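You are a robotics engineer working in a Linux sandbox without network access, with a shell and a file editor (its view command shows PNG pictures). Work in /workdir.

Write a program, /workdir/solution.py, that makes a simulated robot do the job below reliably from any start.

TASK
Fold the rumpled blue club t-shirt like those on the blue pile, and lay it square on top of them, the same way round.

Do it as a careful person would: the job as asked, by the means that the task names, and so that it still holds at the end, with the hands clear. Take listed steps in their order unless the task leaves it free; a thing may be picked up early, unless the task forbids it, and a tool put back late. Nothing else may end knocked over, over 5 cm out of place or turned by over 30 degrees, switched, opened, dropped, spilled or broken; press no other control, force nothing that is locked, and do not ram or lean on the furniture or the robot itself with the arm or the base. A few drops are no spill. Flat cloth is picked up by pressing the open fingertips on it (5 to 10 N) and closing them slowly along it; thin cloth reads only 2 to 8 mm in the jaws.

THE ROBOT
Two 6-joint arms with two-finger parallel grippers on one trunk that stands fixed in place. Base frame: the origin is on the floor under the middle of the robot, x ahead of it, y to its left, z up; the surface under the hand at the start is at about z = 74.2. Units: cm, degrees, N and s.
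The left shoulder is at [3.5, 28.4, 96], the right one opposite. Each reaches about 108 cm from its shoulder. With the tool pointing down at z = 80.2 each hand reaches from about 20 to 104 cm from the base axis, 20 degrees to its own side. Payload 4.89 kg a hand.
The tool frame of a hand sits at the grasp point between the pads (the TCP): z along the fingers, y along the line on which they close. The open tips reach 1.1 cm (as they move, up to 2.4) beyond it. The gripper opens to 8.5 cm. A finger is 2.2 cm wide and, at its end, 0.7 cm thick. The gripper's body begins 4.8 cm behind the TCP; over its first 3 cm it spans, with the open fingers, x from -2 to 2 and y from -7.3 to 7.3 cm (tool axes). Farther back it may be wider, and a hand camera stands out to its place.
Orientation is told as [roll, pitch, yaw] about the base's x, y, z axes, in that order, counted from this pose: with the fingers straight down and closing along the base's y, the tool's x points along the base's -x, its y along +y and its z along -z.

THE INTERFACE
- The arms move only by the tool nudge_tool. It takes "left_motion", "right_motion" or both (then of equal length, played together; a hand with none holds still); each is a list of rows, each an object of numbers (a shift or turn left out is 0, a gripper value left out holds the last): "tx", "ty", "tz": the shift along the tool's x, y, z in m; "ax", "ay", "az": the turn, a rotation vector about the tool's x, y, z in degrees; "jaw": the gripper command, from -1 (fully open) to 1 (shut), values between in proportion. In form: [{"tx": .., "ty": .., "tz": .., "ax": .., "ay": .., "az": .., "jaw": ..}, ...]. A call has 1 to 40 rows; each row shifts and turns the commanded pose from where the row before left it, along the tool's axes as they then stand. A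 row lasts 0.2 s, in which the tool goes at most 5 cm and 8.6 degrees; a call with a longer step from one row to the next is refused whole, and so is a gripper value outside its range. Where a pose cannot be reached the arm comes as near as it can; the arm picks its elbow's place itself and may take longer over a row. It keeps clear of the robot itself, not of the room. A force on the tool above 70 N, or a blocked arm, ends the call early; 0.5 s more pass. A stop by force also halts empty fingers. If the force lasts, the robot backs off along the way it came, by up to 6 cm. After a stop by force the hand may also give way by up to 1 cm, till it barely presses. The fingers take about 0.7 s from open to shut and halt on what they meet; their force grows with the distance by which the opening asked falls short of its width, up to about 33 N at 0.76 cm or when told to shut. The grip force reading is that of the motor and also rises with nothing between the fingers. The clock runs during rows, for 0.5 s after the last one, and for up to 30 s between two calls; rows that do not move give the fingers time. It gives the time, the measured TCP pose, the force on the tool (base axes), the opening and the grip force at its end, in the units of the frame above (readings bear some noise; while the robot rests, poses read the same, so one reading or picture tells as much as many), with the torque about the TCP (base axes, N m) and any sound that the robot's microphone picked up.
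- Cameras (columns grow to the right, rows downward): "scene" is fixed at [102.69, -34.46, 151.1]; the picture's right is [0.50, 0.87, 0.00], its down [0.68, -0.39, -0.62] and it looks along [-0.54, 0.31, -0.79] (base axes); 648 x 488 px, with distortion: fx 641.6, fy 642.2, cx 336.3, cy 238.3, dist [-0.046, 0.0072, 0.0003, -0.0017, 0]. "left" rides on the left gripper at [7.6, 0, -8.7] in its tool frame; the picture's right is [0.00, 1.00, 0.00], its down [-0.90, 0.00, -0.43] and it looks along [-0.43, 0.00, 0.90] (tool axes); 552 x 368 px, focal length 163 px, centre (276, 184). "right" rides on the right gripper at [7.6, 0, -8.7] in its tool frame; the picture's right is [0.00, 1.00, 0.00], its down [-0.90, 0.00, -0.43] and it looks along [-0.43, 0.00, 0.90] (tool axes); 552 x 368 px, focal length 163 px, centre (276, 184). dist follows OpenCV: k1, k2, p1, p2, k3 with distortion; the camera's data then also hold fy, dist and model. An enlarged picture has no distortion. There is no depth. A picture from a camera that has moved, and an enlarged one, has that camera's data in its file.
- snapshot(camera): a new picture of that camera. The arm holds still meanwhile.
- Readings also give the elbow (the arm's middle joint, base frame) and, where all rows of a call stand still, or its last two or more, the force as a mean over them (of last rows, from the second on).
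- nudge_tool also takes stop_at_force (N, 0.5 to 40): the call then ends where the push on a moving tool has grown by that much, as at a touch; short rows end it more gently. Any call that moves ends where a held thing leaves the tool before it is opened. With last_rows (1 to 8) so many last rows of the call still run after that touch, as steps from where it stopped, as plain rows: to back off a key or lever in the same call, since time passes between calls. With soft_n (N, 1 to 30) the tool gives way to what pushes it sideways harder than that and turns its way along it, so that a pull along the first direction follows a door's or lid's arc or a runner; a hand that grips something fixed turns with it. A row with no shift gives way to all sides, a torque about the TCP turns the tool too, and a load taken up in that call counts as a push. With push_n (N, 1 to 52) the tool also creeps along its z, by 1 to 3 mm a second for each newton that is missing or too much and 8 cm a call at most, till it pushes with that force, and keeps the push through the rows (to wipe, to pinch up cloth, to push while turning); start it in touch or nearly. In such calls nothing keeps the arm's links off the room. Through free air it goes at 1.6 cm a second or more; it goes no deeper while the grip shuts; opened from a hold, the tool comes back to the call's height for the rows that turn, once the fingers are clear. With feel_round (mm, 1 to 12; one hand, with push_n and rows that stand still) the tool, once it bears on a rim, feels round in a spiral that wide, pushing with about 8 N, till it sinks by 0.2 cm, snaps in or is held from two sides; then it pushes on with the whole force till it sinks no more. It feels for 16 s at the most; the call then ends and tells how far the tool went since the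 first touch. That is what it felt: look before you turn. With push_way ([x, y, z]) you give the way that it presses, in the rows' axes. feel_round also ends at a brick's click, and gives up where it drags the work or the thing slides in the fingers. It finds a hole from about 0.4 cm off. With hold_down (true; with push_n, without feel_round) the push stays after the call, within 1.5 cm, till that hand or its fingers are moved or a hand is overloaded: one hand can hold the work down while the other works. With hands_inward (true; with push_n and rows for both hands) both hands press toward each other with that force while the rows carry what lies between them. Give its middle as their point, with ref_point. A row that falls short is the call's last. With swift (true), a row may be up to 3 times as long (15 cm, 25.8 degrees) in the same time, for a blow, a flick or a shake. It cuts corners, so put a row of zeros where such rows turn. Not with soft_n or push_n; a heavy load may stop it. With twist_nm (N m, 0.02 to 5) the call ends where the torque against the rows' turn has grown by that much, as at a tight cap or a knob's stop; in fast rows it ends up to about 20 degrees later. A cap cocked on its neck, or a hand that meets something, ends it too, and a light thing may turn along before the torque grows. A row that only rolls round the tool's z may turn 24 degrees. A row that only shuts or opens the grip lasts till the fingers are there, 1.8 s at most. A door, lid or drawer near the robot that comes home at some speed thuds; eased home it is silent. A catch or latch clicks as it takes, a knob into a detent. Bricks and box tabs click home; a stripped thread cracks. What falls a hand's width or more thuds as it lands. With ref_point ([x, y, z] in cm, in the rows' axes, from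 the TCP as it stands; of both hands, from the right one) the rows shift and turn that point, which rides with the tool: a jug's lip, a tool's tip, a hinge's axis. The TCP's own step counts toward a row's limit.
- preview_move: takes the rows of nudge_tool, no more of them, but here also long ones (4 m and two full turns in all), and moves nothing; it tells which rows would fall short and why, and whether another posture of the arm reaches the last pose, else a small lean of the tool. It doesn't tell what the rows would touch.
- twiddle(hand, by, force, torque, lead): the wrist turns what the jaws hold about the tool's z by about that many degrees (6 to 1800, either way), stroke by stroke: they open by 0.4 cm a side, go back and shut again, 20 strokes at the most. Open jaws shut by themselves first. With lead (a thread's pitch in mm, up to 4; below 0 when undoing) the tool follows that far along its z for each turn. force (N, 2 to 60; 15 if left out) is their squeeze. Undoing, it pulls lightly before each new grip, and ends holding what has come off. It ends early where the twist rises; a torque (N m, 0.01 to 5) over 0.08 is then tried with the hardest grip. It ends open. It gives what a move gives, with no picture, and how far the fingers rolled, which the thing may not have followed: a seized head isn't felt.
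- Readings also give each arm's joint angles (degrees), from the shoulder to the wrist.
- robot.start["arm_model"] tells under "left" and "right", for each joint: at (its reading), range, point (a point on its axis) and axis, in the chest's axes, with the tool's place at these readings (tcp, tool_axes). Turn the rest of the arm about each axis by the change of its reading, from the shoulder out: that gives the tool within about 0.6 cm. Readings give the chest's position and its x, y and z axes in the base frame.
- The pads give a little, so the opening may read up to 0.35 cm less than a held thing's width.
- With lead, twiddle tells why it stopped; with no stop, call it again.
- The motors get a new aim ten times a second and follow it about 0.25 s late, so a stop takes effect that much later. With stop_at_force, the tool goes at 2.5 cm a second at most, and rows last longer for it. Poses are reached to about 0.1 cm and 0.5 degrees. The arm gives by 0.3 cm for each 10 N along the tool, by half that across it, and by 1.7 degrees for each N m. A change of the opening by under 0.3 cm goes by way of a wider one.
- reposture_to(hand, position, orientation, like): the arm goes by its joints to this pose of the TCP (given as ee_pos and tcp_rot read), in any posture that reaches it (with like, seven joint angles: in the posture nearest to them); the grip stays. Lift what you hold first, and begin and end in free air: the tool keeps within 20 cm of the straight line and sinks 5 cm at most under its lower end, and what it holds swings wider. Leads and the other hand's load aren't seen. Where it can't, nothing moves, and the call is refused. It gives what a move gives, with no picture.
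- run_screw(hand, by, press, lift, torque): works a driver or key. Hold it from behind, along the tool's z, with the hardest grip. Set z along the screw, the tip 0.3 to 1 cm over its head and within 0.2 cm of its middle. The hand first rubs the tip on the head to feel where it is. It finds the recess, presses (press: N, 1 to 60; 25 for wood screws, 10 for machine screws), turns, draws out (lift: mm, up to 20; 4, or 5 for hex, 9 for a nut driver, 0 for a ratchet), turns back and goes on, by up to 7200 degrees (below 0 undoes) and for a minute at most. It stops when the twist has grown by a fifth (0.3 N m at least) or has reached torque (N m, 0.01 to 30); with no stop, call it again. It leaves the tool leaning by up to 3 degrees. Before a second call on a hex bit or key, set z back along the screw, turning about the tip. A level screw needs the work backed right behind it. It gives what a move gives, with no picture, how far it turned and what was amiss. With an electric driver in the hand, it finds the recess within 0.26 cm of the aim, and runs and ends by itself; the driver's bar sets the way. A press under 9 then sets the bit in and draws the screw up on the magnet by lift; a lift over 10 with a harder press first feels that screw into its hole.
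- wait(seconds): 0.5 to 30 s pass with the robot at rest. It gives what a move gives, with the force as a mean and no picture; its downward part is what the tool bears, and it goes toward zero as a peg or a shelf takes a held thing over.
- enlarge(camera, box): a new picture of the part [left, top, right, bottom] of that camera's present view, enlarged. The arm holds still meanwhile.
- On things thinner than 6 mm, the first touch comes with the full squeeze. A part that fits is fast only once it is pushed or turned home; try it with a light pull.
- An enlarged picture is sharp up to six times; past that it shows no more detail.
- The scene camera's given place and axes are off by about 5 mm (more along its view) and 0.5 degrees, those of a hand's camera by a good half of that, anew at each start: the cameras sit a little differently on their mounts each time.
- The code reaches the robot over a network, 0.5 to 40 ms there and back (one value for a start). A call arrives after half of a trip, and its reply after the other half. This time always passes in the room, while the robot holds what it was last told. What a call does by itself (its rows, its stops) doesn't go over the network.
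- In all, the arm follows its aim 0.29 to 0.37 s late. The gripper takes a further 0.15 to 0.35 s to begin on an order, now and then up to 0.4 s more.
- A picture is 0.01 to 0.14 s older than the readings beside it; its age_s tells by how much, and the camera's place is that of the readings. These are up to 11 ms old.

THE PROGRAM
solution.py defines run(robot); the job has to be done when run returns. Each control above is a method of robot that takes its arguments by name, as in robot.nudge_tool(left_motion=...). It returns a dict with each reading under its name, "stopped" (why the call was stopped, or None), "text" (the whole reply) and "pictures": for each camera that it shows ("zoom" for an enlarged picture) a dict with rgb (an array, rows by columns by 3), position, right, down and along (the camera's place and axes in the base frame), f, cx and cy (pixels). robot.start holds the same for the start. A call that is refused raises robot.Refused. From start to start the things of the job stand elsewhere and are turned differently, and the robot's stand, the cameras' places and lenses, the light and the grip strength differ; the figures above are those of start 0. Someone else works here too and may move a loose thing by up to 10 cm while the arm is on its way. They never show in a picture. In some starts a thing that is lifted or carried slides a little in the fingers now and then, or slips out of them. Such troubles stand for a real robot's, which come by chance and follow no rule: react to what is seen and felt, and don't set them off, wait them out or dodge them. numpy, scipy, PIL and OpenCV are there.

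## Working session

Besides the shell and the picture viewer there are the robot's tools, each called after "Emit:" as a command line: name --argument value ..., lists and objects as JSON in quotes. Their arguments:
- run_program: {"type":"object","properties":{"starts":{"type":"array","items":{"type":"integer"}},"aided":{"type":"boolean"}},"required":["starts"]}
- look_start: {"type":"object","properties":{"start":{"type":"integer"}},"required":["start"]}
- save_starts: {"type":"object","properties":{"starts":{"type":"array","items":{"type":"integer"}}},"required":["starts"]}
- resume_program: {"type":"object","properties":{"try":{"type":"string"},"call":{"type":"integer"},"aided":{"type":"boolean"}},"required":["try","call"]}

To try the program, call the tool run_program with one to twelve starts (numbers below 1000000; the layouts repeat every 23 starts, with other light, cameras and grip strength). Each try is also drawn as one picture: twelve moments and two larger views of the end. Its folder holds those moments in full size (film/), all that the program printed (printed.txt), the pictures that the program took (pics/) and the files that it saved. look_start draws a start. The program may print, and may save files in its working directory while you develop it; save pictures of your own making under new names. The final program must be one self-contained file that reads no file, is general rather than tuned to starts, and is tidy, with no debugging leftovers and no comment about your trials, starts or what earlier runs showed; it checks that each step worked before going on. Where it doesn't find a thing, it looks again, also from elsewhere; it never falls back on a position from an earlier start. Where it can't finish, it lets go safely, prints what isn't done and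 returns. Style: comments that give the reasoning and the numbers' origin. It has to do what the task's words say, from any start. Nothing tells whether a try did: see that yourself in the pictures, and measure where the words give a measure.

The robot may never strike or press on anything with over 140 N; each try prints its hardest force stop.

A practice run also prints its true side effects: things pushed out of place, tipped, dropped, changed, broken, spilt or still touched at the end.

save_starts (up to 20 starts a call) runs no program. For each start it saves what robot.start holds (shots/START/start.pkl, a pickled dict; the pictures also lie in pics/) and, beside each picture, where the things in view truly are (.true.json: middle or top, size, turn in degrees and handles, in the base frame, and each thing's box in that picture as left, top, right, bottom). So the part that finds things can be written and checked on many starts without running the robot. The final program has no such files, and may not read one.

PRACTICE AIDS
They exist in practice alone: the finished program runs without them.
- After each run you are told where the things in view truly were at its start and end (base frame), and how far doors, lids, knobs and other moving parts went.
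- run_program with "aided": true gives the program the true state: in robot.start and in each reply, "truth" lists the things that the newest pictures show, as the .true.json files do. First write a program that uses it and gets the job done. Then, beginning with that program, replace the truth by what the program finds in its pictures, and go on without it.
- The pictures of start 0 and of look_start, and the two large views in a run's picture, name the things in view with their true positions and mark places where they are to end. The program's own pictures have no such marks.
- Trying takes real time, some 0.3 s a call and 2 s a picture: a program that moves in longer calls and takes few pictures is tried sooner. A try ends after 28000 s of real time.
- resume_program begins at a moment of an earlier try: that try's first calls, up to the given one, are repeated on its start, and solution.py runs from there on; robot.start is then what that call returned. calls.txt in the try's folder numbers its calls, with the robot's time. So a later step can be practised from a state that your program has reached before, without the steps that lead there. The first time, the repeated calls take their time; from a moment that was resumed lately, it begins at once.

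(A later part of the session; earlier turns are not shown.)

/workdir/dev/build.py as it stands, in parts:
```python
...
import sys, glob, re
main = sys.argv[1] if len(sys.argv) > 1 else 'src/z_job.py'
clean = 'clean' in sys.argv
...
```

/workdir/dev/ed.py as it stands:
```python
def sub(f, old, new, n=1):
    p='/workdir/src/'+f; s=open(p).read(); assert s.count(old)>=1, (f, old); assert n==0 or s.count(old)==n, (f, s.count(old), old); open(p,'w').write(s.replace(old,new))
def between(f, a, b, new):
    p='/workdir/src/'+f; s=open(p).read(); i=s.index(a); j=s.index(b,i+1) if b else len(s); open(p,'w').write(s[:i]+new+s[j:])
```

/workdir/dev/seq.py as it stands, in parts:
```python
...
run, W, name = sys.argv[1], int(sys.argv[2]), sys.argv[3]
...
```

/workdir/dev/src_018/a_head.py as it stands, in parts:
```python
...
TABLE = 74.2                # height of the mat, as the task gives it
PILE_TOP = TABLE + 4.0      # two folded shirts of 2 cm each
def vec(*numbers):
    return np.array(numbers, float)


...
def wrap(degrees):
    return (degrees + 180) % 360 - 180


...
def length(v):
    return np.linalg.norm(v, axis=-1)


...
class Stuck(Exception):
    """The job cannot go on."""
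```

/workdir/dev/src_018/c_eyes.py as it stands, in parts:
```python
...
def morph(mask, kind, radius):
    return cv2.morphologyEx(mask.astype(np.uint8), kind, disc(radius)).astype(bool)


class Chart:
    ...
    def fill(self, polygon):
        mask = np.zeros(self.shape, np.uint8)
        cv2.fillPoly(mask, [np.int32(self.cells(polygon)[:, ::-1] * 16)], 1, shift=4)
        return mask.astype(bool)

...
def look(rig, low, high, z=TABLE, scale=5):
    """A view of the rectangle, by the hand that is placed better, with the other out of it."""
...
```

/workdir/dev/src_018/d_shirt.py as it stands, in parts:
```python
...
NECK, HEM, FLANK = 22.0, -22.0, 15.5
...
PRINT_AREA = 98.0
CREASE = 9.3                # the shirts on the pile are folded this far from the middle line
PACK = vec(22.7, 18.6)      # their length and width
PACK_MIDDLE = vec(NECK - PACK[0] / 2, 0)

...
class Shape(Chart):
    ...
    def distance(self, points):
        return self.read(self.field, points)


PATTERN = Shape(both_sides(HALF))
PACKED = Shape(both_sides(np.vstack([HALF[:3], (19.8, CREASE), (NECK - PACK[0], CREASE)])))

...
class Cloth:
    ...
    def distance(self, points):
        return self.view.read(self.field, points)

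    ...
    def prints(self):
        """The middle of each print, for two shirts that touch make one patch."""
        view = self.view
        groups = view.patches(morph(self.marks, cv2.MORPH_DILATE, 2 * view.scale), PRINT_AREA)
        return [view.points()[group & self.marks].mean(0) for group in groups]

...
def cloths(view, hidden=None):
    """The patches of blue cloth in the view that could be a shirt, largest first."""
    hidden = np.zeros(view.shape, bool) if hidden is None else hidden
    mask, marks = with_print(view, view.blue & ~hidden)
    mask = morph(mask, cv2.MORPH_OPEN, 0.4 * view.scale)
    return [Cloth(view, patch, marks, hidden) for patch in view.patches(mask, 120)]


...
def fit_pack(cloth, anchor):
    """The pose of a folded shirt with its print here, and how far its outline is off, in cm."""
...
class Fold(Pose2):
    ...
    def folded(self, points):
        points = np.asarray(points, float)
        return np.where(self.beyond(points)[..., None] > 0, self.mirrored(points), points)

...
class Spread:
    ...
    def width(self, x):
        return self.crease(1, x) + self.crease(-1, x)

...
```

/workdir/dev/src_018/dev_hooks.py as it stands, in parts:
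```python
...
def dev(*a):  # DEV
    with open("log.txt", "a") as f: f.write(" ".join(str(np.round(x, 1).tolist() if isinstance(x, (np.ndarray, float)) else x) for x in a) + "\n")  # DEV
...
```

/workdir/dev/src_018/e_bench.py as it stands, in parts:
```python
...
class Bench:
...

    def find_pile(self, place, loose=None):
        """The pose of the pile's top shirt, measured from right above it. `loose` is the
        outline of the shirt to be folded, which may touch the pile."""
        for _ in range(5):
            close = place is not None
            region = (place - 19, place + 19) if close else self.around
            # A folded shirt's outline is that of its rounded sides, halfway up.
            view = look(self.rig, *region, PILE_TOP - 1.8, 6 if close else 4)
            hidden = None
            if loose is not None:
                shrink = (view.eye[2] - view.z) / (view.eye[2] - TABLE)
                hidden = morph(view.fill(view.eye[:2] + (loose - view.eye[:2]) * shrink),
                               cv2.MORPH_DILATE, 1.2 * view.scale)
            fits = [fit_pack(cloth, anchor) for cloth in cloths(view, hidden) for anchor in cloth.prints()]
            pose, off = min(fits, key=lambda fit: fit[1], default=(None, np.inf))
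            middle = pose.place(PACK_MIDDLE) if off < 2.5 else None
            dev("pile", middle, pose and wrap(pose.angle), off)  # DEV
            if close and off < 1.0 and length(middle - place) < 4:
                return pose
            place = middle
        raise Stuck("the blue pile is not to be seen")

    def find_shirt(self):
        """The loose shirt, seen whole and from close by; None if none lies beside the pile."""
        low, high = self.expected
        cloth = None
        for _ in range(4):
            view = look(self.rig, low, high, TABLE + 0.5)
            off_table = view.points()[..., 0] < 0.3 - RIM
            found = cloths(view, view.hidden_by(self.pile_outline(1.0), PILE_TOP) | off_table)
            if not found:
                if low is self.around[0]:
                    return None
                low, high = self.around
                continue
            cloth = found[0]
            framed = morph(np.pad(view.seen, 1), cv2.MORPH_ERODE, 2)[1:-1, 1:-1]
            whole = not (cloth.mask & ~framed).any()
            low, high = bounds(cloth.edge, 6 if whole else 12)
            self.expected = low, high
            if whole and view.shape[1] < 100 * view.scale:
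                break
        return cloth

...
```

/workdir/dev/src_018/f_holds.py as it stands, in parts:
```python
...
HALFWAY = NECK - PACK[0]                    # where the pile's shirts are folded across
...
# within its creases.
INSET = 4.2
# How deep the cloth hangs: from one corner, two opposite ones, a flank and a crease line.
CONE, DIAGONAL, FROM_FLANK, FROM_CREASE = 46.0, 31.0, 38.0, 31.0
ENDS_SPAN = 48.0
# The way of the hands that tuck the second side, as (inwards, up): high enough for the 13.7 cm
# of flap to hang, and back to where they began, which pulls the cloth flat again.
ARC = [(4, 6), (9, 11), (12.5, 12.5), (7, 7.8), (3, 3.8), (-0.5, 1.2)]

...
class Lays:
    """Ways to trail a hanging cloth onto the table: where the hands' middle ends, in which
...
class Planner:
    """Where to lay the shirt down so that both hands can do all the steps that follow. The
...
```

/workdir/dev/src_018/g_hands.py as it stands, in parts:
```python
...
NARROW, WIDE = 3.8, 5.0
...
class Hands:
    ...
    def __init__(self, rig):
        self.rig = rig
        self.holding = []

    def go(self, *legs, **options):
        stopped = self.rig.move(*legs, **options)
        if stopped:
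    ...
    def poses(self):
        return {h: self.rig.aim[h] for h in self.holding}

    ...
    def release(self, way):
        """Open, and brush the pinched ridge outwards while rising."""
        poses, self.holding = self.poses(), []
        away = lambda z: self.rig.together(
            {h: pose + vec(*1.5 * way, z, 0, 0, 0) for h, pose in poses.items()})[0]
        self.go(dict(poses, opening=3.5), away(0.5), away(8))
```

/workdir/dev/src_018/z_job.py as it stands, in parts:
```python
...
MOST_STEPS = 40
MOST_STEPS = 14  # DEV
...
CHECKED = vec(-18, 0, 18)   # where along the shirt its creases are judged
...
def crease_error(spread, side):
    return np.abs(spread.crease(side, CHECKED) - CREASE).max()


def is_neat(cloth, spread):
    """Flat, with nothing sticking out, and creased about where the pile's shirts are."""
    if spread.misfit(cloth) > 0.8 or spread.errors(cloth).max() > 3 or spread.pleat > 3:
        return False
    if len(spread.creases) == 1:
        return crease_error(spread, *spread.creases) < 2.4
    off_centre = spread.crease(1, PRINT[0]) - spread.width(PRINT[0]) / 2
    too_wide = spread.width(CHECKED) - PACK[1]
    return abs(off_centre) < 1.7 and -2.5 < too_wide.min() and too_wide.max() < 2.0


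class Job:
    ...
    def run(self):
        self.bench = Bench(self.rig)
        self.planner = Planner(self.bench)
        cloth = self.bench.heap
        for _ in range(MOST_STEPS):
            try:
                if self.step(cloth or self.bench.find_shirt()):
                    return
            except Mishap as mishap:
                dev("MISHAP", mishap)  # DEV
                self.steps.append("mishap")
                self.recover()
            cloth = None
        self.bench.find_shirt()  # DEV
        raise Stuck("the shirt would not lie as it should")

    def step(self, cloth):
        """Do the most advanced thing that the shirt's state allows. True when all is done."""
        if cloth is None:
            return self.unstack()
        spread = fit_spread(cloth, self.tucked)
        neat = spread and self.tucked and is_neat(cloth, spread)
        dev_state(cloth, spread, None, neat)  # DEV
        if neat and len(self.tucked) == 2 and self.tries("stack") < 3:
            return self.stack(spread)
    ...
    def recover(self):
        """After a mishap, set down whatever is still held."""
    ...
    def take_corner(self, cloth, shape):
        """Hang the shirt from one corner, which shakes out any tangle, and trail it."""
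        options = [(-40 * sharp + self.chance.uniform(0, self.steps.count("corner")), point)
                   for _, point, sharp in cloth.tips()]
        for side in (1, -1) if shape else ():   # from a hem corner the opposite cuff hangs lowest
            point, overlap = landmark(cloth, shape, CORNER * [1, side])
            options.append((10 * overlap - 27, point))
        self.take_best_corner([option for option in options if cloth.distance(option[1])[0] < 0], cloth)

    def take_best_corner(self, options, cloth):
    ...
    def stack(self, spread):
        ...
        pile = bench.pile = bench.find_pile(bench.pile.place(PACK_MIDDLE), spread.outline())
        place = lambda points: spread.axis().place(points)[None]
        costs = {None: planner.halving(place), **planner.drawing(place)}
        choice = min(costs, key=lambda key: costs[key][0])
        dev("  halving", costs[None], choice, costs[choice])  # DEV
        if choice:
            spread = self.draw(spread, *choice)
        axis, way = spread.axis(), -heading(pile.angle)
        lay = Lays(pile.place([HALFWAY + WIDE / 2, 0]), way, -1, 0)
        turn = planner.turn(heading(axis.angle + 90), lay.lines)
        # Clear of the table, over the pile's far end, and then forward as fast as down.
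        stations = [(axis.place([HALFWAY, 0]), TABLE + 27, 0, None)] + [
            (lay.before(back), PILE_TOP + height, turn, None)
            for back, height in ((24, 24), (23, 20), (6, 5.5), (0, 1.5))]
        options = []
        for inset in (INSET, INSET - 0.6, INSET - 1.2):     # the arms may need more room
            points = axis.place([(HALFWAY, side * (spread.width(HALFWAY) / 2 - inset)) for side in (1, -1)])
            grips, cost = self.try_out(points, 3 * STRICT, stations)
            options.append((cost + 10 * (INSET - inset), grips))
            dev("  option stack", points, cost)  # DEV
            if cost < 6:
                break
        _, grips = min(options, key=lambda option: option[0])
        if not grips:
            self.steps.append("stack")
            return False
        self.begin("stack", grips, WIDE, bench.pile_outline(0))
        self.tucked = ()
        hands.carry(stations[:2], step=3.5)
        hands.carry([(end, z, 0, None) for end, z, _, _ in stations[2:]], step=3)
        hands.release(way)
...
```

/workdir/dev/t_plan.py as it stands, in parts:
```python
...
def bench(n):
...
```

View /workdir/dev/m.png

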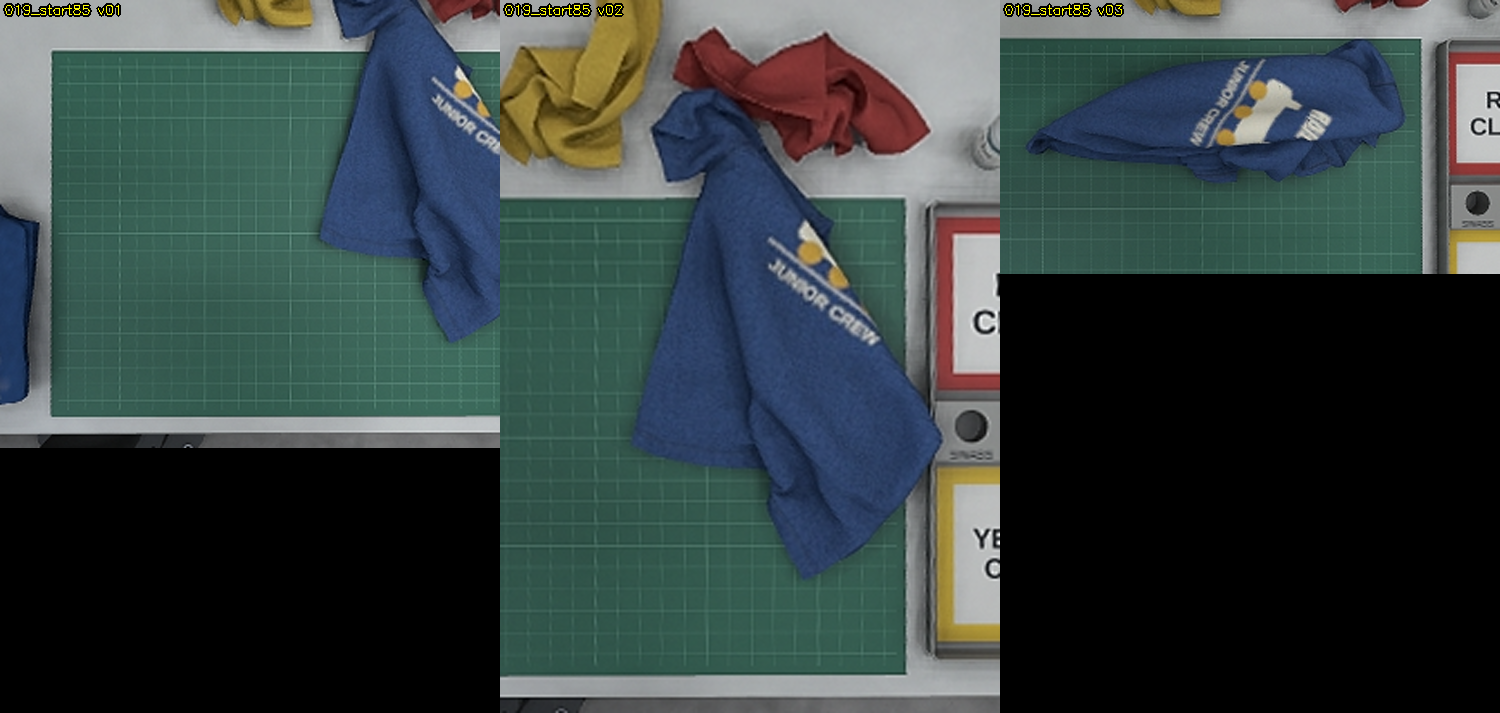

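```bash
cd /workdir && grep -E "^(STATE|STEP|span|  option)" runs/018_start40/log.txt | cut -c1-210 | head -60; echo; grep -E "^(STATE|STEP|span|  option)" runs/018_start45/log.txt | cut -c1-210 | head -60
```

```text
STATE 6 A365 P0
STATE 6 A365 P0
STEP corner left [51.6, 19.9, 74.2, -30.0, 0.0, -0.0]
STATE 7 A502 P0
STATE 7 A502 P0
  option ends [[52.0, 10.8], [18.7, -11.4]] own -54.4 lay 3.8 [27.0, -31.5] -30.0 turn 26.3 estimate 0.0 strain 0.2
STEP ends left [52.0, 10.8, 74.2, -146.3, -0.0, -0.0] right [18.7, -11.4, 74.2, -146.3, -0.0, -0.0]
span 46.9
STATE 8 A688 P55 U1.87 x6.7 p19.4 b-76 
STATE 8 A688 P55
STEP corner right [17.9, -52.8, 74.8, -45.0, 21.2, -21.2]
STATE 9 A594 P0
STATE 9 A594 P0
  option ends [[30.2, -0.7], [10.0, -37.0]] own -54.9 lay 3.8 [27.0, -31.5] -30.0 turn -0.9 estimate 0.0 strain 0.3
STEP ends left [30.2, -0.7, 74.2, -119.1, -0.0, -0.0] right [10.0, -37.0, 74.2, -119.1, -0.0, -0.0]
span 46.3
STATE 10 A476 P4
STATE 10 A476 P4
STEP corner left [38.9, -13.5, 74.4, -30.0, 8.7, -5.0]
STATE 11 A514 P0
STATE 11 A514 P0
  option ends [[49.7, 12.4], [19.9, -19.1]] own -55.5 lay 3.8 [27.0, -31.5] -30.0 turn 13.5 estimate 0.0 strain 0.2
STEP ends left [49.7, 12.4, 74.2, -133.5, -0.0, -0.0] right [19.9, -19.1, 74.2, -133.5, -0.0, -0.0]
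span 48.9
STATE 12 A578 P0
STATE 12 A578 P0
STEP corner left [39.3, -11.9, 74.3, -60.0, 2.5, -4.3]
STATE 13 A630 P0
STATE 13 A630 P0
  option ends [[50.8, 14.1], [17.4, -16.8]] own -59.1 lay 3.8 [27.0, -31.5] -30.0 turn 17.2 estimate 0.0 strain 0.2
STEP ends left [50.8, 14.1, 74.2, -137.2, -0.0, -0.0] right [17.4, -16.8, 74.2, -137.2, -0.0, -0.0]
span 49.3
STATE 14 A723 P0
STATE 14 A723 P0 fold 1.25+0.0 up0
  option flank [[13.8, -17.5], [14.8, -47.3]] own 41.0 lay 11.5 [27.0, -19.5] 10.0 turn 8.2 estimate 1.3 strain 1.6
STEP flank left [13.8, -17.5, 74.2, -88.2, 0.0, -0.0] right [15.2, -47.6, 74.5, -43.2, 10.9, -10.3]
span 33.8
STATE 15 A629 P0
STATE 15 A629 P0
STEP corner left [24.8, -3.6, 74.2, -30.0, 0.0, -0.0]
STATE 16 A569 P0
STATE 16 A569 P0
  option ends [[51.4, 12.4], [22.8, -9.2]] own -48.6 lay 3.8 [27.0, -31.5] -30.0 turn 22.9 estimate 0.0 strain 0.2
STEP ends left [51.4, 12.4, 74.2, -142.9, -0.0, -0.0] right [22.8, -9.2, 74.2, -142.9, -0.0, -0.0]
span 39.7
STATE 17 A932 P1
STATE 17 A932 P1 fold 1.27+0.0 up0
  option flank [[12.3, -8.6], [6.8, -38.9]] own 25.0 lay 19.6 [27.0, -34.5] -30.0 turn -19.6 estimate 0.0 strain 0.4
STEP flank left [12.3, -8.6, 74.2, -100.4, -0.0, -0.0] right [6.8, -38.9, 74.2, -100.4, -0.0, -0.0]
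span 38.0
STATE 18 A1079 P92 U1.72 x8.3 p10.5 b15 
STATE 18 A1079 P92 fold 1.32+0.0 up1
STEP corner left [38.6, -19.1, 74.6, -60.0, 10.0, -17.3]
STATE 19 A458 P27
STATE 19 A458 P27
  option ends [[50.7, 13.6], [16.7, -12.1]] own -57.2 lay 3.8 [27.0, -31.5] -30.0 turn 22.9 estimate 0.0 strain 0.2
STEP ends left [50.7, 13.6, 74.2, -142.9, -0.0, -0.0] right [16.7, -12.1, 74.2, -142.9, -0.0, -0.0]
span 46.7

STATE 5 A357 P0
STATE 5 A357 P0
STEP corner right [51.5, 12.1, 74.2, -15.0, 0.0, -0.0]
STATE 6 A653 P0
STATE 6 A653 P0
  option ends [[5.7, -3.2], [20.6, -43.9]] own -56.0 lay 7.4 [4.5, -27.0] -170.0 turn -10.1 estimate 0.3 strain 1.7
STEP ends left [5.8, -3.6, 74.4, -84.9, 0.9, -10.0] right [20.6, -43.9, 74.2, -69.9, 0.0, -0.0]
span 48.1
STATE 7 A818 P0
STATE 7 A818 P0 fold 0.88+0.0 up1
  option flank [[16.3, -3.9], [24.7, -33.6]] own 33.0 lay 41.9 [4.5, -31.5] -150.0 turn 14.2 estimate 1.4 strain 3.4
STEP flank left [16.5, -4.5, 74.6, -74.2, 5.4, -19.2] right [24.7, -33.6, 74.2, -74.2, 0.0, -0.0]
span 38.0
STATE 8 A1243 P0 D1.15 x4.3 p2.8 b3 
STATE 8 A1243 P0 fold 1.04+0.0 up0 D1.15 x4.3 p2.8 b3 
  option flank [[34.4, -40.4], [35.2, -11.6]] own 25.0 lay 30.6 [28.5, -18.0] 10.0 turn -168.3 estimate 15.0 strain inf
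  option flank [[35.2, -11.6], [34.4, -40.4]] own 25.0 lay 47.0 [4.5, -31.5] -150.0 turn 31.7 estimate 15.0 strain inf
  option flank [[34.4, -40.4], [35.2, -11.6]] own 25.0 lay 35.1 [33.0, -15.0] 20.0 turn -158.3 estimate 15.0 strain inf
  option flank [[35.2, -11.6], [34.4, -40.4]] own 25.0 lay 51.4 [6.0, -27.0] -160.0 turn 21.7 estimate 15.0 strain inf
  option flank [[35.2, -11.6], [34.4, -40.4]] own 28.0 lay 77.3 [25.5, -21.0] 10.0 turn 11.7 estimate 15.0 strain inf
  option flank [[35.2, -11.6], [34.4, -40.4]] own 28.0 lay 78.5 [33.0, -16.5] 20.0 turn 21.7 estimate 15.0 strain inf
  option flank [[34.4, -40.4], [35.2, -11.6]] own 28.0 lay 79.2 [4.5, -31.5] -150.0 turn -148.3 estimate 15.0 strain inf
  option flank [[34.4, -40.4], [35.2, -11.6]] own 28.0 lay 82.7 [3.0, -30.0] -160.0 turn -158.3 estimate 15.0 strain inf
STEP corner right [34.4, -40.4, 74.2, -15.0, 0.0, -0.0]
STATE 9 A535 P0
STATE 9 A535 P0
  option ends [[6.9, -3.6], [20.7, -40.2]] own -53.6 lay 7.4 [4.5, -27.0] -170.0 turn -10.6 estimate 0.4 strain 1.6
STEP ends left [7.0, -4.0, 74.4, -69.4, 3.5, -9.4] right [20.7, -40.2, 74.2, -69.4, 0.0, -0.0]
span 46.4
STATE 10 A897 P0
STATE 10 A897 P0 fold 0.85+0.0 up0
  option flank [[23.6, -11.9], [22.3, -41.2]] own 25.0 lay 41.9 [4.5, -31.5] -150.0 turn 32.5 estimate 15.0 strain inf
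  option flank [[23.6, -11.9], [22.3, -41.2]] own 25.0 lay 46.4 [3.0, -30.0] -160.0 turn 22.5 estimate 15.0 strain inf
  option flank [[22.3, -41.2], [23.6, -11.9]] own 25.0 lay 43.4 [33.0, -16.5] 20.0 turn -157.5 estimate 15.0 strain inf
  option flank [[22.3, -41.2], [23.6, -11.9]] own 25.0 lay 41.3 [25.5, -21.0] 10.0 turn -167.5 estimate 15.0 strain inf
  option flank [[23.6, -11.9], [22.3, -41.2]] own 28.0 lay 57.5 [36.0, -15.0] 20.0 turn 22.5 estimate 15.0 strain inf
  option flank [[23.6, -11.9], [22.3, -41.2]] own 28.0 lay 64.4 [28.5, -18.0] 10.0 turn 12.5 estimate 15.0 strain inf
  option flank [[22.3, -41.2], [23.6, -11.9]] own 28.0 lay 74.9 [9.0, -28.5] -150.0 turn -147.5 estimate 15.0 strain inf
  option flank [[22.3, -41.2], [23.6, -11.9]] own 28.0 lay 79.1 [7.5, -28.5] -160.0 turn -157.5 estimate 15.0 strain inf
STEP corner right [23.6, -11.9, 74.2, -15.0, 0.0, -0.0]
STATE 11 A640 P0
STATE 11 A640 P0
  option ends [[5.9, -3.1], [19.1, -42.7]] own -53.4 lay 7.4 [4.5, -27.0] -170.0 turn -8.3 estimate 0.3 strain 1.6
STEP ends left [6.1, -3.5, 74.4, -71.7, 3.1, -9.5] right [19.1, -42.7, 74.2, -71.7, 0.0, -0.0]
span 46.5
STATE 12 A872 P0
STATE 12 A872 P0 fold 0.63+0.0 up1
  option flank [[25.6, -12.7], [22.3, -41.9]] own 25.0 lay 30.6 [28.5, -18.0] 10.0 turn 16.4 estimate 15.0 strain inf
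  option flank [[25.6, -12.7], [22.3, -41.9]] own 25.0 lay 35.1 [33.0, -15.0] 20.0 turn 26.4 estimate 15.0 strain inf
  option flank [[0.4, -3.0], [23.5, -23.4]] own 33.0 lay 41.9 [4.5, -31.5] -150.0 turn -18.6 estimate 2.7 strain 6.0
STEP flank left [0.2, -3.2, 74.3, 33.6, -4.2, -2.8] right [23.7, -23.6, 74.3, -41.4, 3.7, -3.3]
span 34.3
STATE 13 A588 P0
STATE 13 A588 P0
STEP corner right [-1.0, -19.4, 74.2, 0.0, 0.0, 0.0]
STATE 14 A494 P0
STATE 14 A494 P0
  option ends [[2.4, -1.8], [11.6, -41.9]] own -54.4 lay 7.4 [4.5, -27.0] -170.0 turn -2.8 estimate 0.1 strain 1.9
  option ends [[2.4, -1.8], [11.6, -41.9]] own -54.4 lay 8.0 [9.0, -27.0] -160.0 turn 7.2 estimate 0.1 strain 1.9
STEP ends left [2.4, -2.2, 74.4, -92.2, -0.4, -10.0] right [11.6, -41.9, 74.2, -77.2, 0.0, -0.0]
```

```bash
cd /workdir && python3 dev/seq.py 018 225 ends 8 29 31 57 38 85 40 87 42 43 44 45 122
```

```text
(no output)
```

View /workdir/dev/m.png

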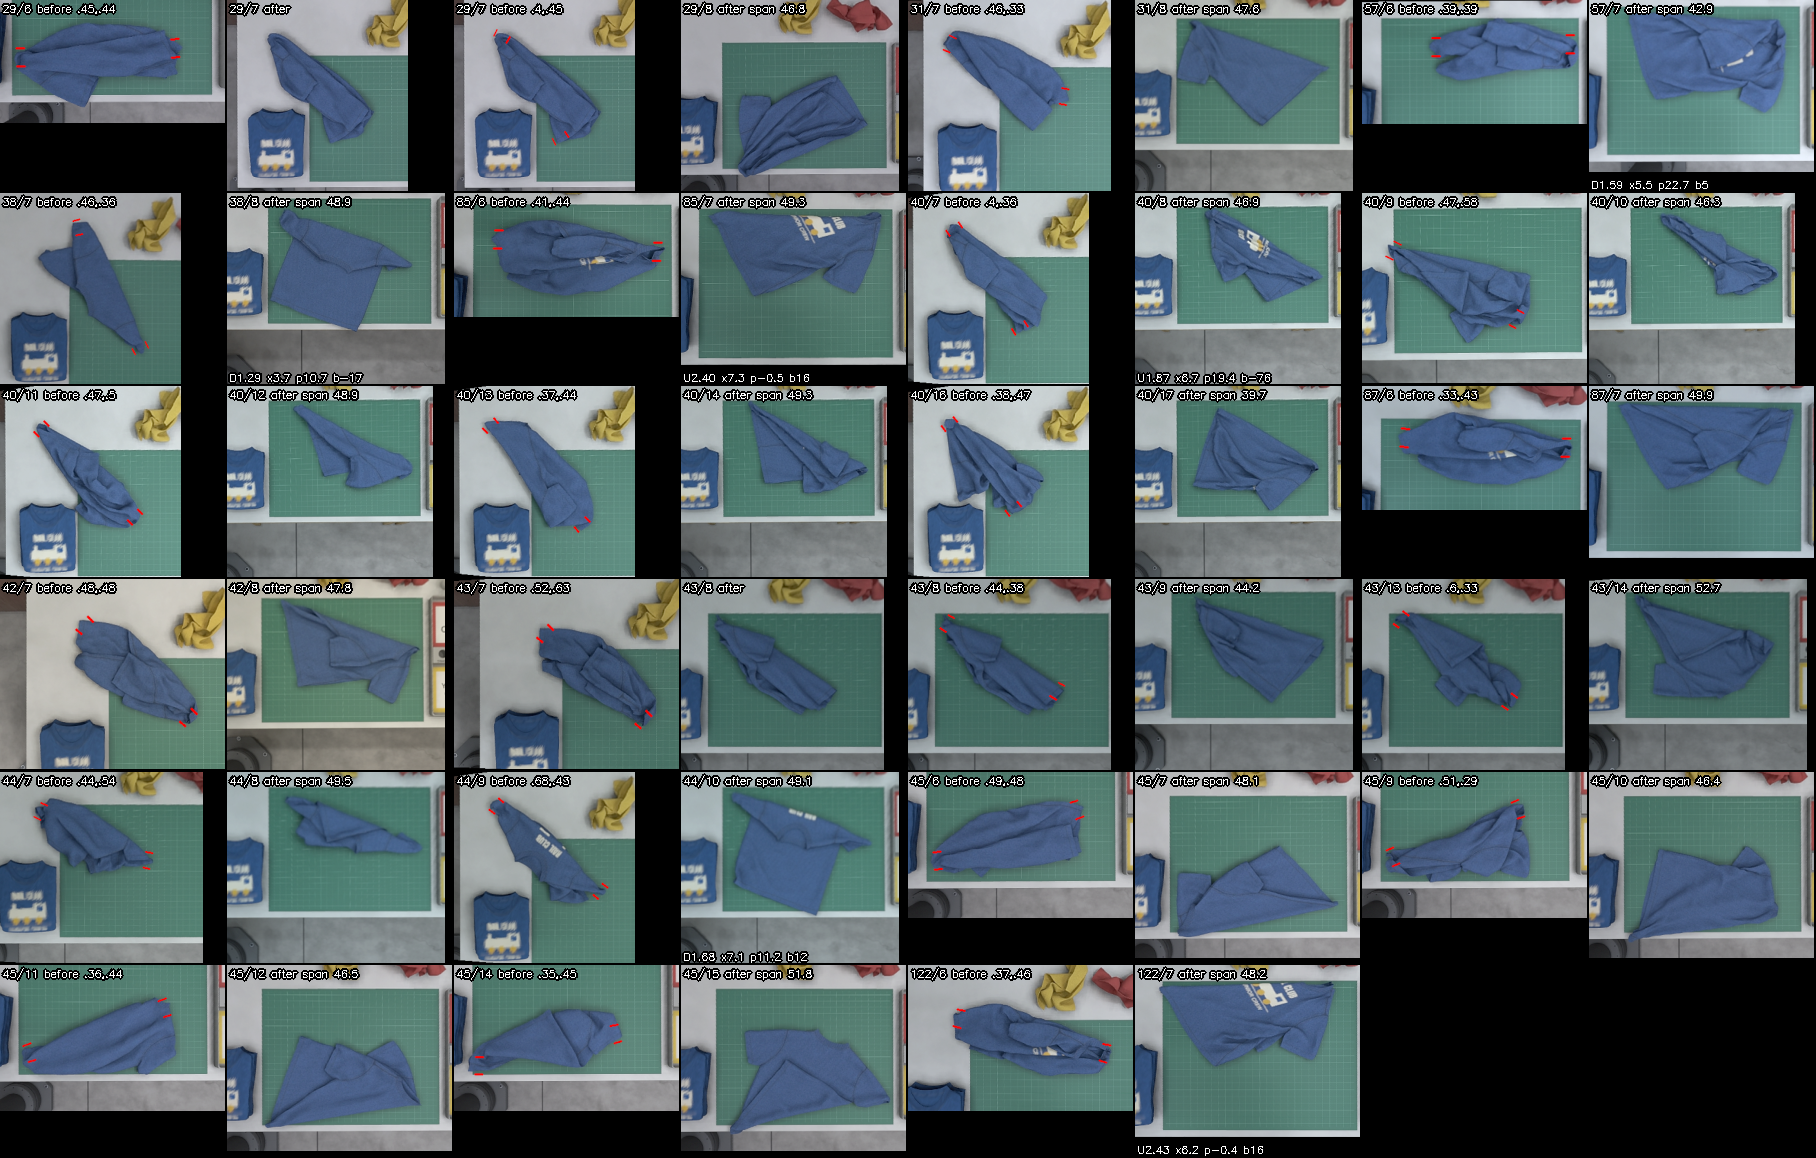

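```bash
cd /workdir && for d in runs/01[268]_start*; do echo -n "${d#runs/}: "; grep "^pile" $d/log.txt | tail -n +2 | sed 's/pile //' | tr '\n' '|'; echo; done | awk -F'|' 'NF>2'; grep -A14 "STEP unstack" runs/018_start45/log.txt | cut -c1-220
```

```text
012_start1: [13.4, 10.5] 1.3 0.7|[13.6, 8.5] 102.9 3.5|[13.7, 8.5] 102.9 4.0|[13.7, 8.5] 102.8 4.0|[13.7, 8.5] 102.8 4.0|
012_start10: [13.6, 9.9] 1.0 0.7|[13.7, 9.9] 0.8 0.7|
012_start19: [13.5, 10.9] 1.3 0.6|[13.4, 10.7] 1.4 0.5|
012_start2: [13.3, 10.3] 1.3 0.7|[13.2, 9.8] 3.1 1.2|[13.2, 9.9] 2.6 1.1|[13.2, 9.8] 2.7 1.1|[13.2, 9.9] 2.7 1.1|
012_start3: [13.9, 10.1] 1.5 0.7|[14.0, 10.0] 1.7 0.6|
012_start7: [13.3, 10.2] 0.8 0.7|[13.3, 10.0] 1.0 0.7|
016_start102: [12.8, 10.3] 1.4 0.6|[12.8, 10.3] 0.9 0.6|
016_start47: [13.2, 10.5] 1.6 0.4|[13.2, 10.5] 1.5 0.4|
016_start48: [13.2, 10.1] 1.3 0.3|[13.3, 10.7] -1.2 0.4|
016_start49: [12.9, 9.7] 1.8 0.3|[12.9, 9.5] 3.2 0.2|
016_start51: [12.7, 10.8] 1.6 0.2|[12.7, 10.6] 3.0 0.1|
016_start58: [13.1, 10.4] 1.7 0.3|[13.1, 10.4] 1.7 0.4|
018_start122: [13.2, 10.6] 1.5 0.3|[13.2, 10.6] 1.6 0.3|
018_start29: [13.1, 10.1] 1.4 0.3|[13.2, 10.2] 2.2 0.3|
018_start31: [13.1, 10.4] 1.2 0.4|[13.1, 10.4] 1.2 0.4|
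018_start38: [13.4, 10.6] 1.0 0.2|[13.5, 10.3] 2.2 0.1|
018_start42: [13.5, 10.4] 1.6 0.3|[13.4, 10.3] 1.3 0.3|
018_start43: [13.0, 10.3] 1.4 0.3|[13.1, 10.3] 1.4 0.3|
018_start44: [13.8, 10.1] 1.2 0.4|[13.9, 9.9] 1.2 0.4|
018_start45: [13.1, 10.3] 1.3 0.4|[13.3, 11.0] -1.4 0.5|
018_start57: [12.6, 10.5] 1.3 0.3|[12.6, 10.5] 1.2 0.3|
018_start85: [13.4, 10.2] 1.2 0.4|[13.4, 10.2] 1.3 0.4|
018_start87: [13.2, 10.1] 1.0 0.3|[13.1, 10.1] 1.1 0.4|
STEP unstack
STEP corner right [4.2, 13.3, 78.2, -90.0, 0.0, -0.0]
   [ 514.6 real  2534] n=12    | l [1.1, 97.1, 108.1, 0.4, -0.4, 0.4] err 0.2 F [0.5, 0.3, -0.1] w3.75 g0.0 | r [4.1, 13.3, 88.2, -90.1, -0.4, -0.1] err 0.1 F [0.2, -0.5, 1.0] w3.77 g0.0
   [ 516.0 real  2538] n=4    | r [4.3, 13.2, 78.8, -90.0, -0.0, 0.1] err 0.1 F [-0.1, -0.1, -0.2] w3.77 g0.1
   [ 519.8 real  2571] n=7 {'push_n': 8.0}   | r [4.5, 13.3, 78.5, -89.6, 0.8, -0.2] err 0.4 F [3.9, 1.0, 9.8] w0.52 g32.6
   [ 520.8 real  2581] n=2    | r [4.0, 13.2, 79.8, -90.2, -0.5, 0.1] err 0.4 F [0.4, -0.6, -0.6] w0.52 g32.5
   [ 529.5 real  2638] n=40    | r [6.1, -3.0, 75.5, -90.1, -3.2, -9.6] err 0.1 F [-1.6, -1.4, 2.7] w0.52 g33.0
   [ 531.7 real  2649] n=4    | r [5.8, -1.5, 83.6, -90.2, -3.1, -9.5] err 0.2 F [0.5, -0.6, 0.4] w3.49 g0.2
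   [ 534.9 real  2650] n=13    | l [1.1, 97.1, 108.0, -0.1, -0.1, -0.1] err 0.0 F [0.3, -0.2, -0.7] w3.75 g0.0 | r [17.2, -27.7, 105.6, -0.1, -4.1, 0.1] err 0.2 F [-0.8, -0.3, -0.7] w3.49 g0.1
view 23 eye [10.4, -27.7, 117.2]
   [ 537.4 real  2652] n=8    | l [1.1, 97.1, 108.0, -0.1, -0.1, -0.1] err 0.0 F [-0.1, -0.1, 0.7] w3.75 g0.1 | r [1.0, -14.8, 108.0, -0.0, 0.0, -0.3] err 0.1 F [-0.4, 0.3, 0.6] w3.49 g0.1
```

```bash
cd /workdir && python3 dev/seq.py 018 225 corner 8 29 31 57 38 85 40 87 42 43 44 122 >/dev/null; python3 - <<'E'
import subprocess
subprocess.run("python3 dev/seq.py 018 225 flank 8 29 31 57 38 85 40 87 42 43 44 45 122",shell=True)
E
```

```text
(no output)
```

View /workdir/dev/m.png

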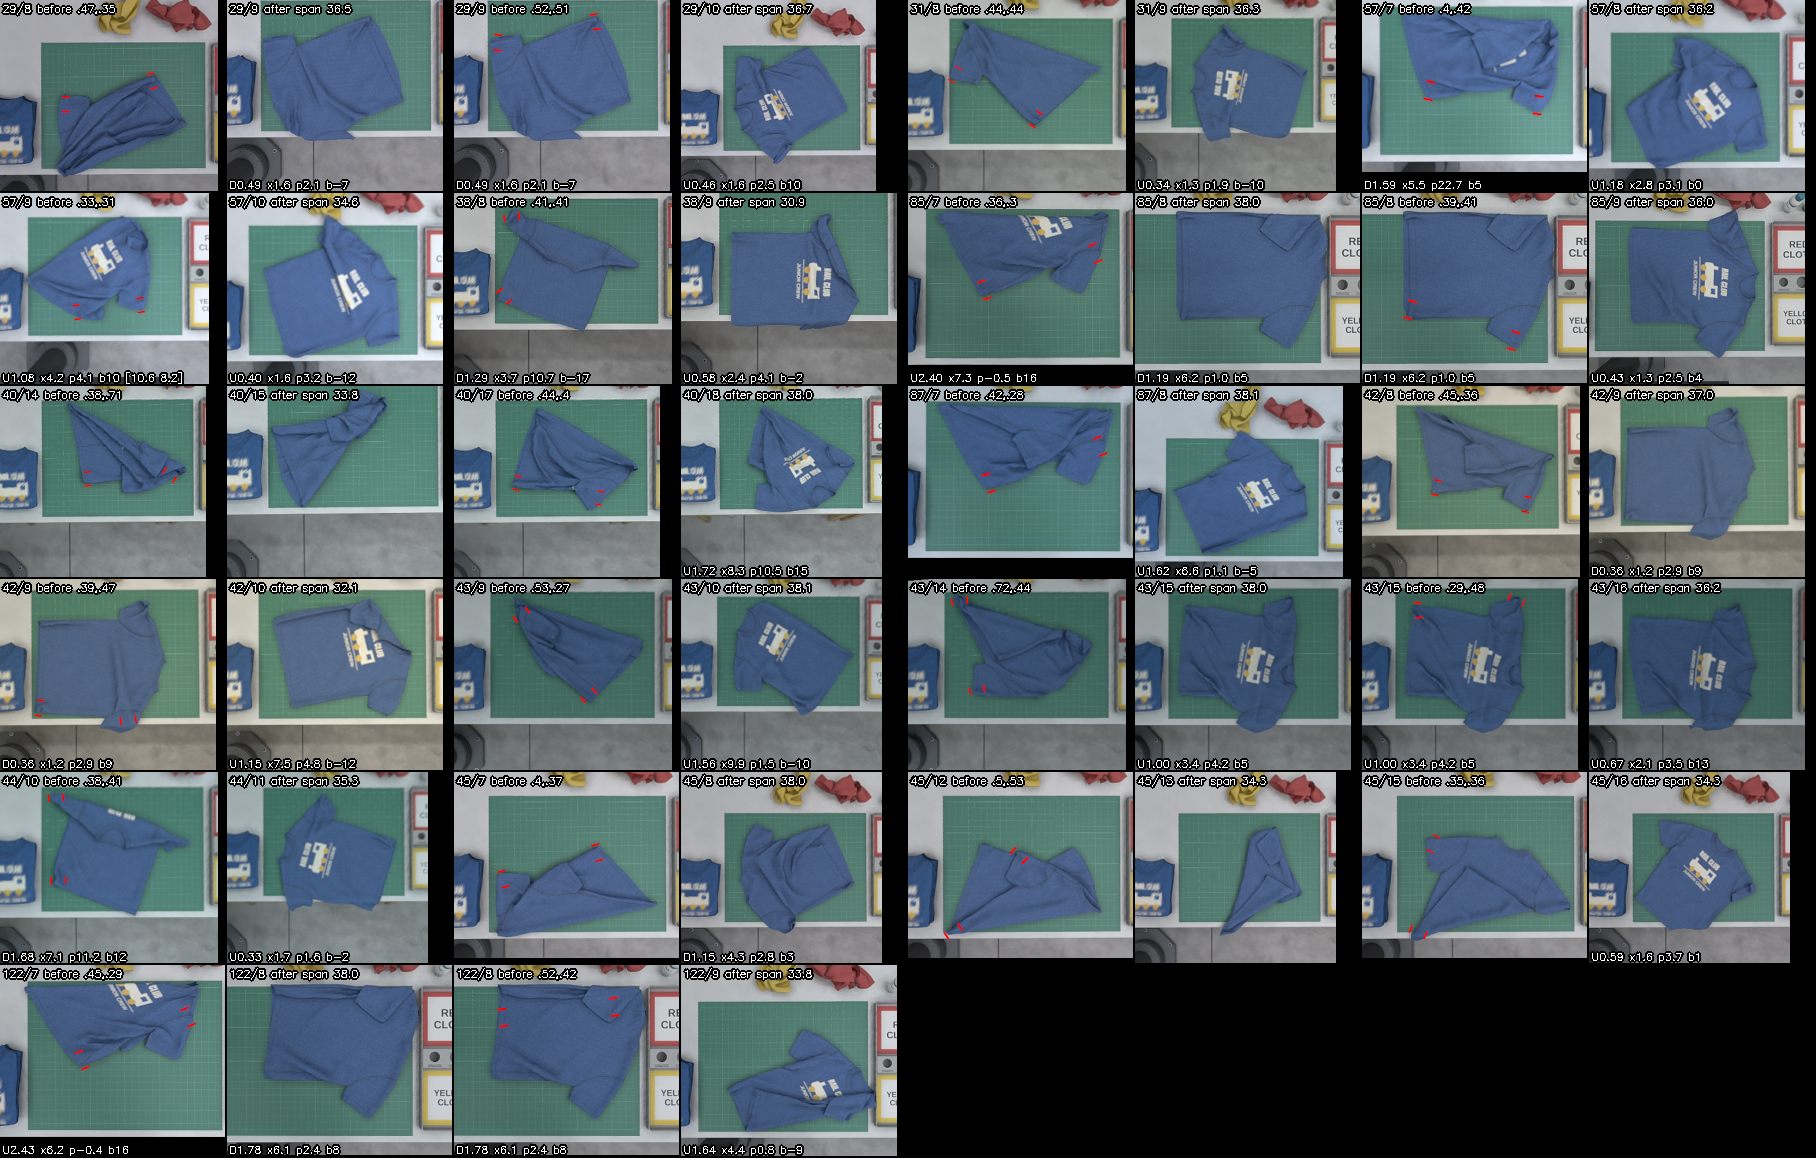

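```bash
cd /workdir && cat > /tmp/e3.py <<'E'
import sys; sys.path.insert(0,'/workdir/dev')
from ed import *
sub('d_shirt.py', '''CREASE = 9.3                # the shirts on the pile are folded this far from the middle line
PACK = vec(22.7, 18.6)      # their length and width
''', '''PACK = vec(22.7, 18.6)      # length and width of the shirts on the pile
# How far from the middle line to crease: a little less than on the pile, because the soft
# creases roll outwards at the shoulders while the shirt is carried there.
CREASE = PACK[1] / 2 - 0.6
''')
sub('d_shirt.py', "(19.8, CREASE), (NECK - PACK[0], CREASE)", "(19.8, PACK[1] / 2), (NECK - PACK[0], PACK[1] / 2)")
sub('z_job.py', "too_wide = spread.width(CHECKED) - PACK[1]\n    return abs(off_centre) < 1.7 and -2.5 < too_wide.min() and too_wide.max() < 2.0",
 "too_wide = spread.width(CHECKED) - 2 * CREASE\n    return abs(off_centre) < 1.6 and -1.8 < too_wide.min() and too_wide.max() < 2.2")
sub('z_job.py', "crease_error(spread, *spread.creases) < 2.4", "crease_error(spread, *spread.creases) < 2.5")
sub('f_holds.py', "for the 13.7 cm\n", "for the 14 cm\n")
sub('f_holds.py', "(12.5, 12.5), (7, 7.8)", "(13, 13), (7, 7.8)")
sub('f_holds.py', "INSET = 4.2\n", "INSET = 4.2\nINSET = 4.2 + 0.7 * (START % 2)  # DEV\n")
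sub('z_job.py', "lay = Lays(pile.place([HALFWAY + WIDE / 2, 0]), way, -1, 0)", "lay = Lays(pile.place([HALFWAY + 0.42 * WIDE, 0]), way, -1, 0)")
sub('z_job.py', '''        for inset in (INSET, INSET - 0.6, INSET - 1.2):''', '''        for inset in INSET - vec(0, 0.5, 1, 1.6):''')
sub('z_job.py', '''            if cost < 6:
                break
''', '')
# bunched ends
sub('g_hands.py', '''        self.holding = []

    def go''', '''        self.holding = []
        self.let_go = []        # where the cloth was last released

    def go''')
sub('g_hands.py', '''        poses, self.holding = self.poses(), []
''', '''        poses, self.holding = self.poses(), []
        self.let_go = [pose[:2] for pose in poses.values()]
''')
sub('z_job.py', '''        self.take_best_corner([option for option in options if cloth.distance(option[1])[0] < 0], cloth)
''', '''        # Where it was just held to no avail, layers may be bunched; they would stay so.
        bunched = lambda point: any(length(point - place) < 7 for place in self.hands.let_go)
        self.take_best_corner([(cost + 12 * bunched(point), point) for cost, point in options
                               if cloth.distance(point)[0] < 0], cloth)
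''')
# the pile may be moved
between('e_bench.py', "    def find_pile(self", "    def find_shirt", '''    def see_pile(self, place, loose=None):
        """One look for the pile's top shirt, from above this place or else all round: its pose
        and how far its outline is off. `loose` is the outline of the shirt to be folded."""
        region = self.around if place is None else (place - 20, place + 20)
        # A folded shirt's outline is that of its rounded sides, halfway up.
        view = look(self.rig, *region, PILE_TOP - 1.8, 4 if place is None else 6)
        hidden = None
        if loose is not None:
            shrink = (view.eye[2] - view.z) / (view.eye[2] - TABLE)
            hidden = morph(view.fill(view.eye[:2] + (loose - view.eye[:2]) * shrink),
                           cv2.MORPH_DILATE, 1.2 * view.scale)
        fits = [fit_pack(cloth, anchor) for cloth in cloths(view, hidden) for anchor in cloth.prints()]
        for pose, off in fits: dev("pile", pose.place(PACK_MIDDLE), wrap(pose.angle), off)  # DEV
        return min(fits, key=lambda fit: fit[1], default=(None, np.inf))

    def find_pile(self, place, loose=None):
        """The pose of the pile's top shirt, measured from right above it."""
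        for _ in range(5):
            pose, off = self.see_pile(place, loose)
            middle = pose.place(PACK_MIDDLE) if off < 2.5 else None
            if place is not None and off < 1.0 and length(middle - place) < 4:
                return pose
            place = middle
        raise Stuck("the blue pile is not to be seen")

    def follow_pile(self):
        """Whether the pile has been moved; if so, it is measured anew. While the loose shirt
        hides it, it is taken to be where it was."""
        old = self.pile.place(PACK_MIDDLE)
        pose, off = self.see_pile(old)
        if off > 1.5 or length(pose.place(PACK_MIDDLE) - old) < 2.5:
            return False
        try:
            self.pile = self.find_pile(pose.place(PACK_MIDDLE))
        except Stuck:
            return False
        return True

''')
between('z_job.py', "        cloth = self.bench.heap\n", "        self.bench.find_shirt()  # DEV", '''        for _ in range(MOST_STEPS):
            try:
                if self.step(self.survey() if self.steps else self.bench.heap):
                    return
            except Mishap as mishap:
                dev("MISHAP", mishap)  # DEV
                self.steps.append("mishap")
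                self.recover()
''')
sub('z_job.py', '''    def step(self, cloth):''', '''    def survey(self):
        """Look at the pile, on which the plans depend, and at the shirt."""
        if self.bench.follow_pile():
            self.planner = Planner(self.bench)
        return self.bench.find_shirt()

    def step(self, cloth):''')
E
python3 /tmp/e3.py && python3 dev/build.py && (timeout 550 python3 dev/fake.py 0 2 5 9 7 11 13 17 & timeout 550 python3 dev/fake.py 1 4 14 22 27 29 31 45; wait); for d in runs/fake_start{1,5,7,9,11,13,17,27,29,31,45}; do grep "option stack" $d/log.txt | awk '{printf "%s ", $NF}'; grep "STEP stack" $d/log.txt | cut -c11-; done
```

```text
1935 lines
0 160s cpu6 gap2 corner ends flank crease tuck stack ['STACK [-1.   3.6] [-0.8 -4. ] True']
1 157s cpu7 gap2 corner ends flank crease tuck stack ['STACK [-0.8  3. ] [-0.8 -2.2] True']
4 186s cpu5 gap2 corner ends flank crease tuck draw stack ['DRAW', 'STACK [-0.2  4.6] [-1.2 -3.8] True']
2 185s cpu6 gap2 corner ends flank crease tuck draw stack ['DRAW', 'STACK [-0.4  4.6] [-1.2 -3.4] True']
14 164s cpu6 gap2 corner ends flank crease tuck stack ['STACK [-0.8  3.6] [-0.8 -3.6] True']
5 187s cpu7 gap2 corner ends flank flank crease tuck stack ['STACK [-0.8  2.6] [-0.8 -3.2] True']
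9 162s cpu7 gap2 corner ends flank crease tuck stack ['STACK [-0.4  2.2] [-0.8 -3.2] True']
22 287s cpu8 gap2 corner ends flank crease corner ends flank crease tuck draw stack ['DRAW', 'STACK [-0.   4.4] [-1.2 -3.6] True']
27 186s cpu6 gap2 corner ends flank crease tuck draw stack ['DRAW', 'STACK [-0.2  4. ] [-1.4 -3.6] True']
7 163s cpu7 gap2 corner ends flank crease tuck stack ['STACK [-1.   2.8] [-0.8 -3. ] True']
29 182s cpu6 gap2 corner ends flank crease tuck draw stack ['DRAW', 'STACK [-0.2  3.6] [-1.  -3.4] True']
11 151s cpu8 gap2 corner ends flank crease tuck stack ['STACK [-0.8  2.8] [-0.8 -2.8] True']
31 154s cpu6 gap2 corner ends flank crease tuck stack ['STACK [-0.8  2.8] [-0.8 -2.8] True']
13 152s cpu7 gap2 corner ends flank crease tuck stack ['STACK [-0.8  3. ] [-0.8 -2.8] True']
45 181s cpu6 gap2 corner ends flank crease tuck draw stack ['DRAW', 'STACK [-0.4  3.8] [-1.4 -4.4] True']
17 163s cpu6 gap2 corner ends flank crease tuck stack ['STACK [-0.4  2.2] [-0.8 -3.2] True']
7.5 4.6 3.5 2.7  left [20.7, -14.7, 74.7, -89.4, 0.3, -25.0] right [20.8, -19.9, 74.8, 90.6, -0.3, 30.0]
8.8 7.8 6.8 5.8  left [16.7, -21.0, 74.8, -155.5, -31.9, -14.5] right [11.0, -21.8, 74.5, 9.5, 14.8, 2.5]
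14.1 13.2 12.3 9.7  left [29.3, -34.9, 74.8, -29.5, 30.5, -17.2] right [35.0, -34.5, 74.8, 0.5, -30.0, -0.3]
15.0 11.7 10.8 10.1  left [17.2, -22.3, 74.7, -135.7, -17.9, -17.5] right [11.8, -21.8, 74.8, -0.7, 35.0, -0.4]
7.6 3.7 2.9 2.0  left [18.3, -5.1, 74.6, -70.6, 6.6, -18.9] right [20.2, -10.6, 74.7, 109.4, -8.3, 23.6]
5.6 3.7 2.9 2.0  left [17.6, -7.8, 74.6, -60.7, 9.8, -17.4] right [20.4, -12.8, 74.7, 119.3, -12.2, 21.8]
15.0 11.7 11.1 10.1  left [17.2, -22.4, 74.7, -135.7, -17.9, -17.4] right [11.8, -21.8, 74.8, -0.7, 35.0, -0.4]
40.0 29.2 25.1 22.4  left [14.4, -4.3, 74.6, -75.2, 5.1, -19.3] right [6.7, -3.1, 74.9, 59.8, 20.1, 34.6]
inf 16.8 13.8 11.8  left [15.3, -5.2, 74.6, -110.5, -7.0, -18.7] right [8.2, -5.5, 74.6, 39.5, 15.4, 12.7]
6.7 4.1 3.3 2.3  left [21.0, -14.4, 74.7, -89.6, 0.2, -25.0] right [21.1, -19.9, 74.7, 90.4, -0.2, 25.0]
inf 38.8 25.9 29.9  left [16.0, -4.6, 74.6, -60.5, 9.8, -17.4] right [7.7, -3.4, 74.9, 59.5, 20.3, 34.5]
```

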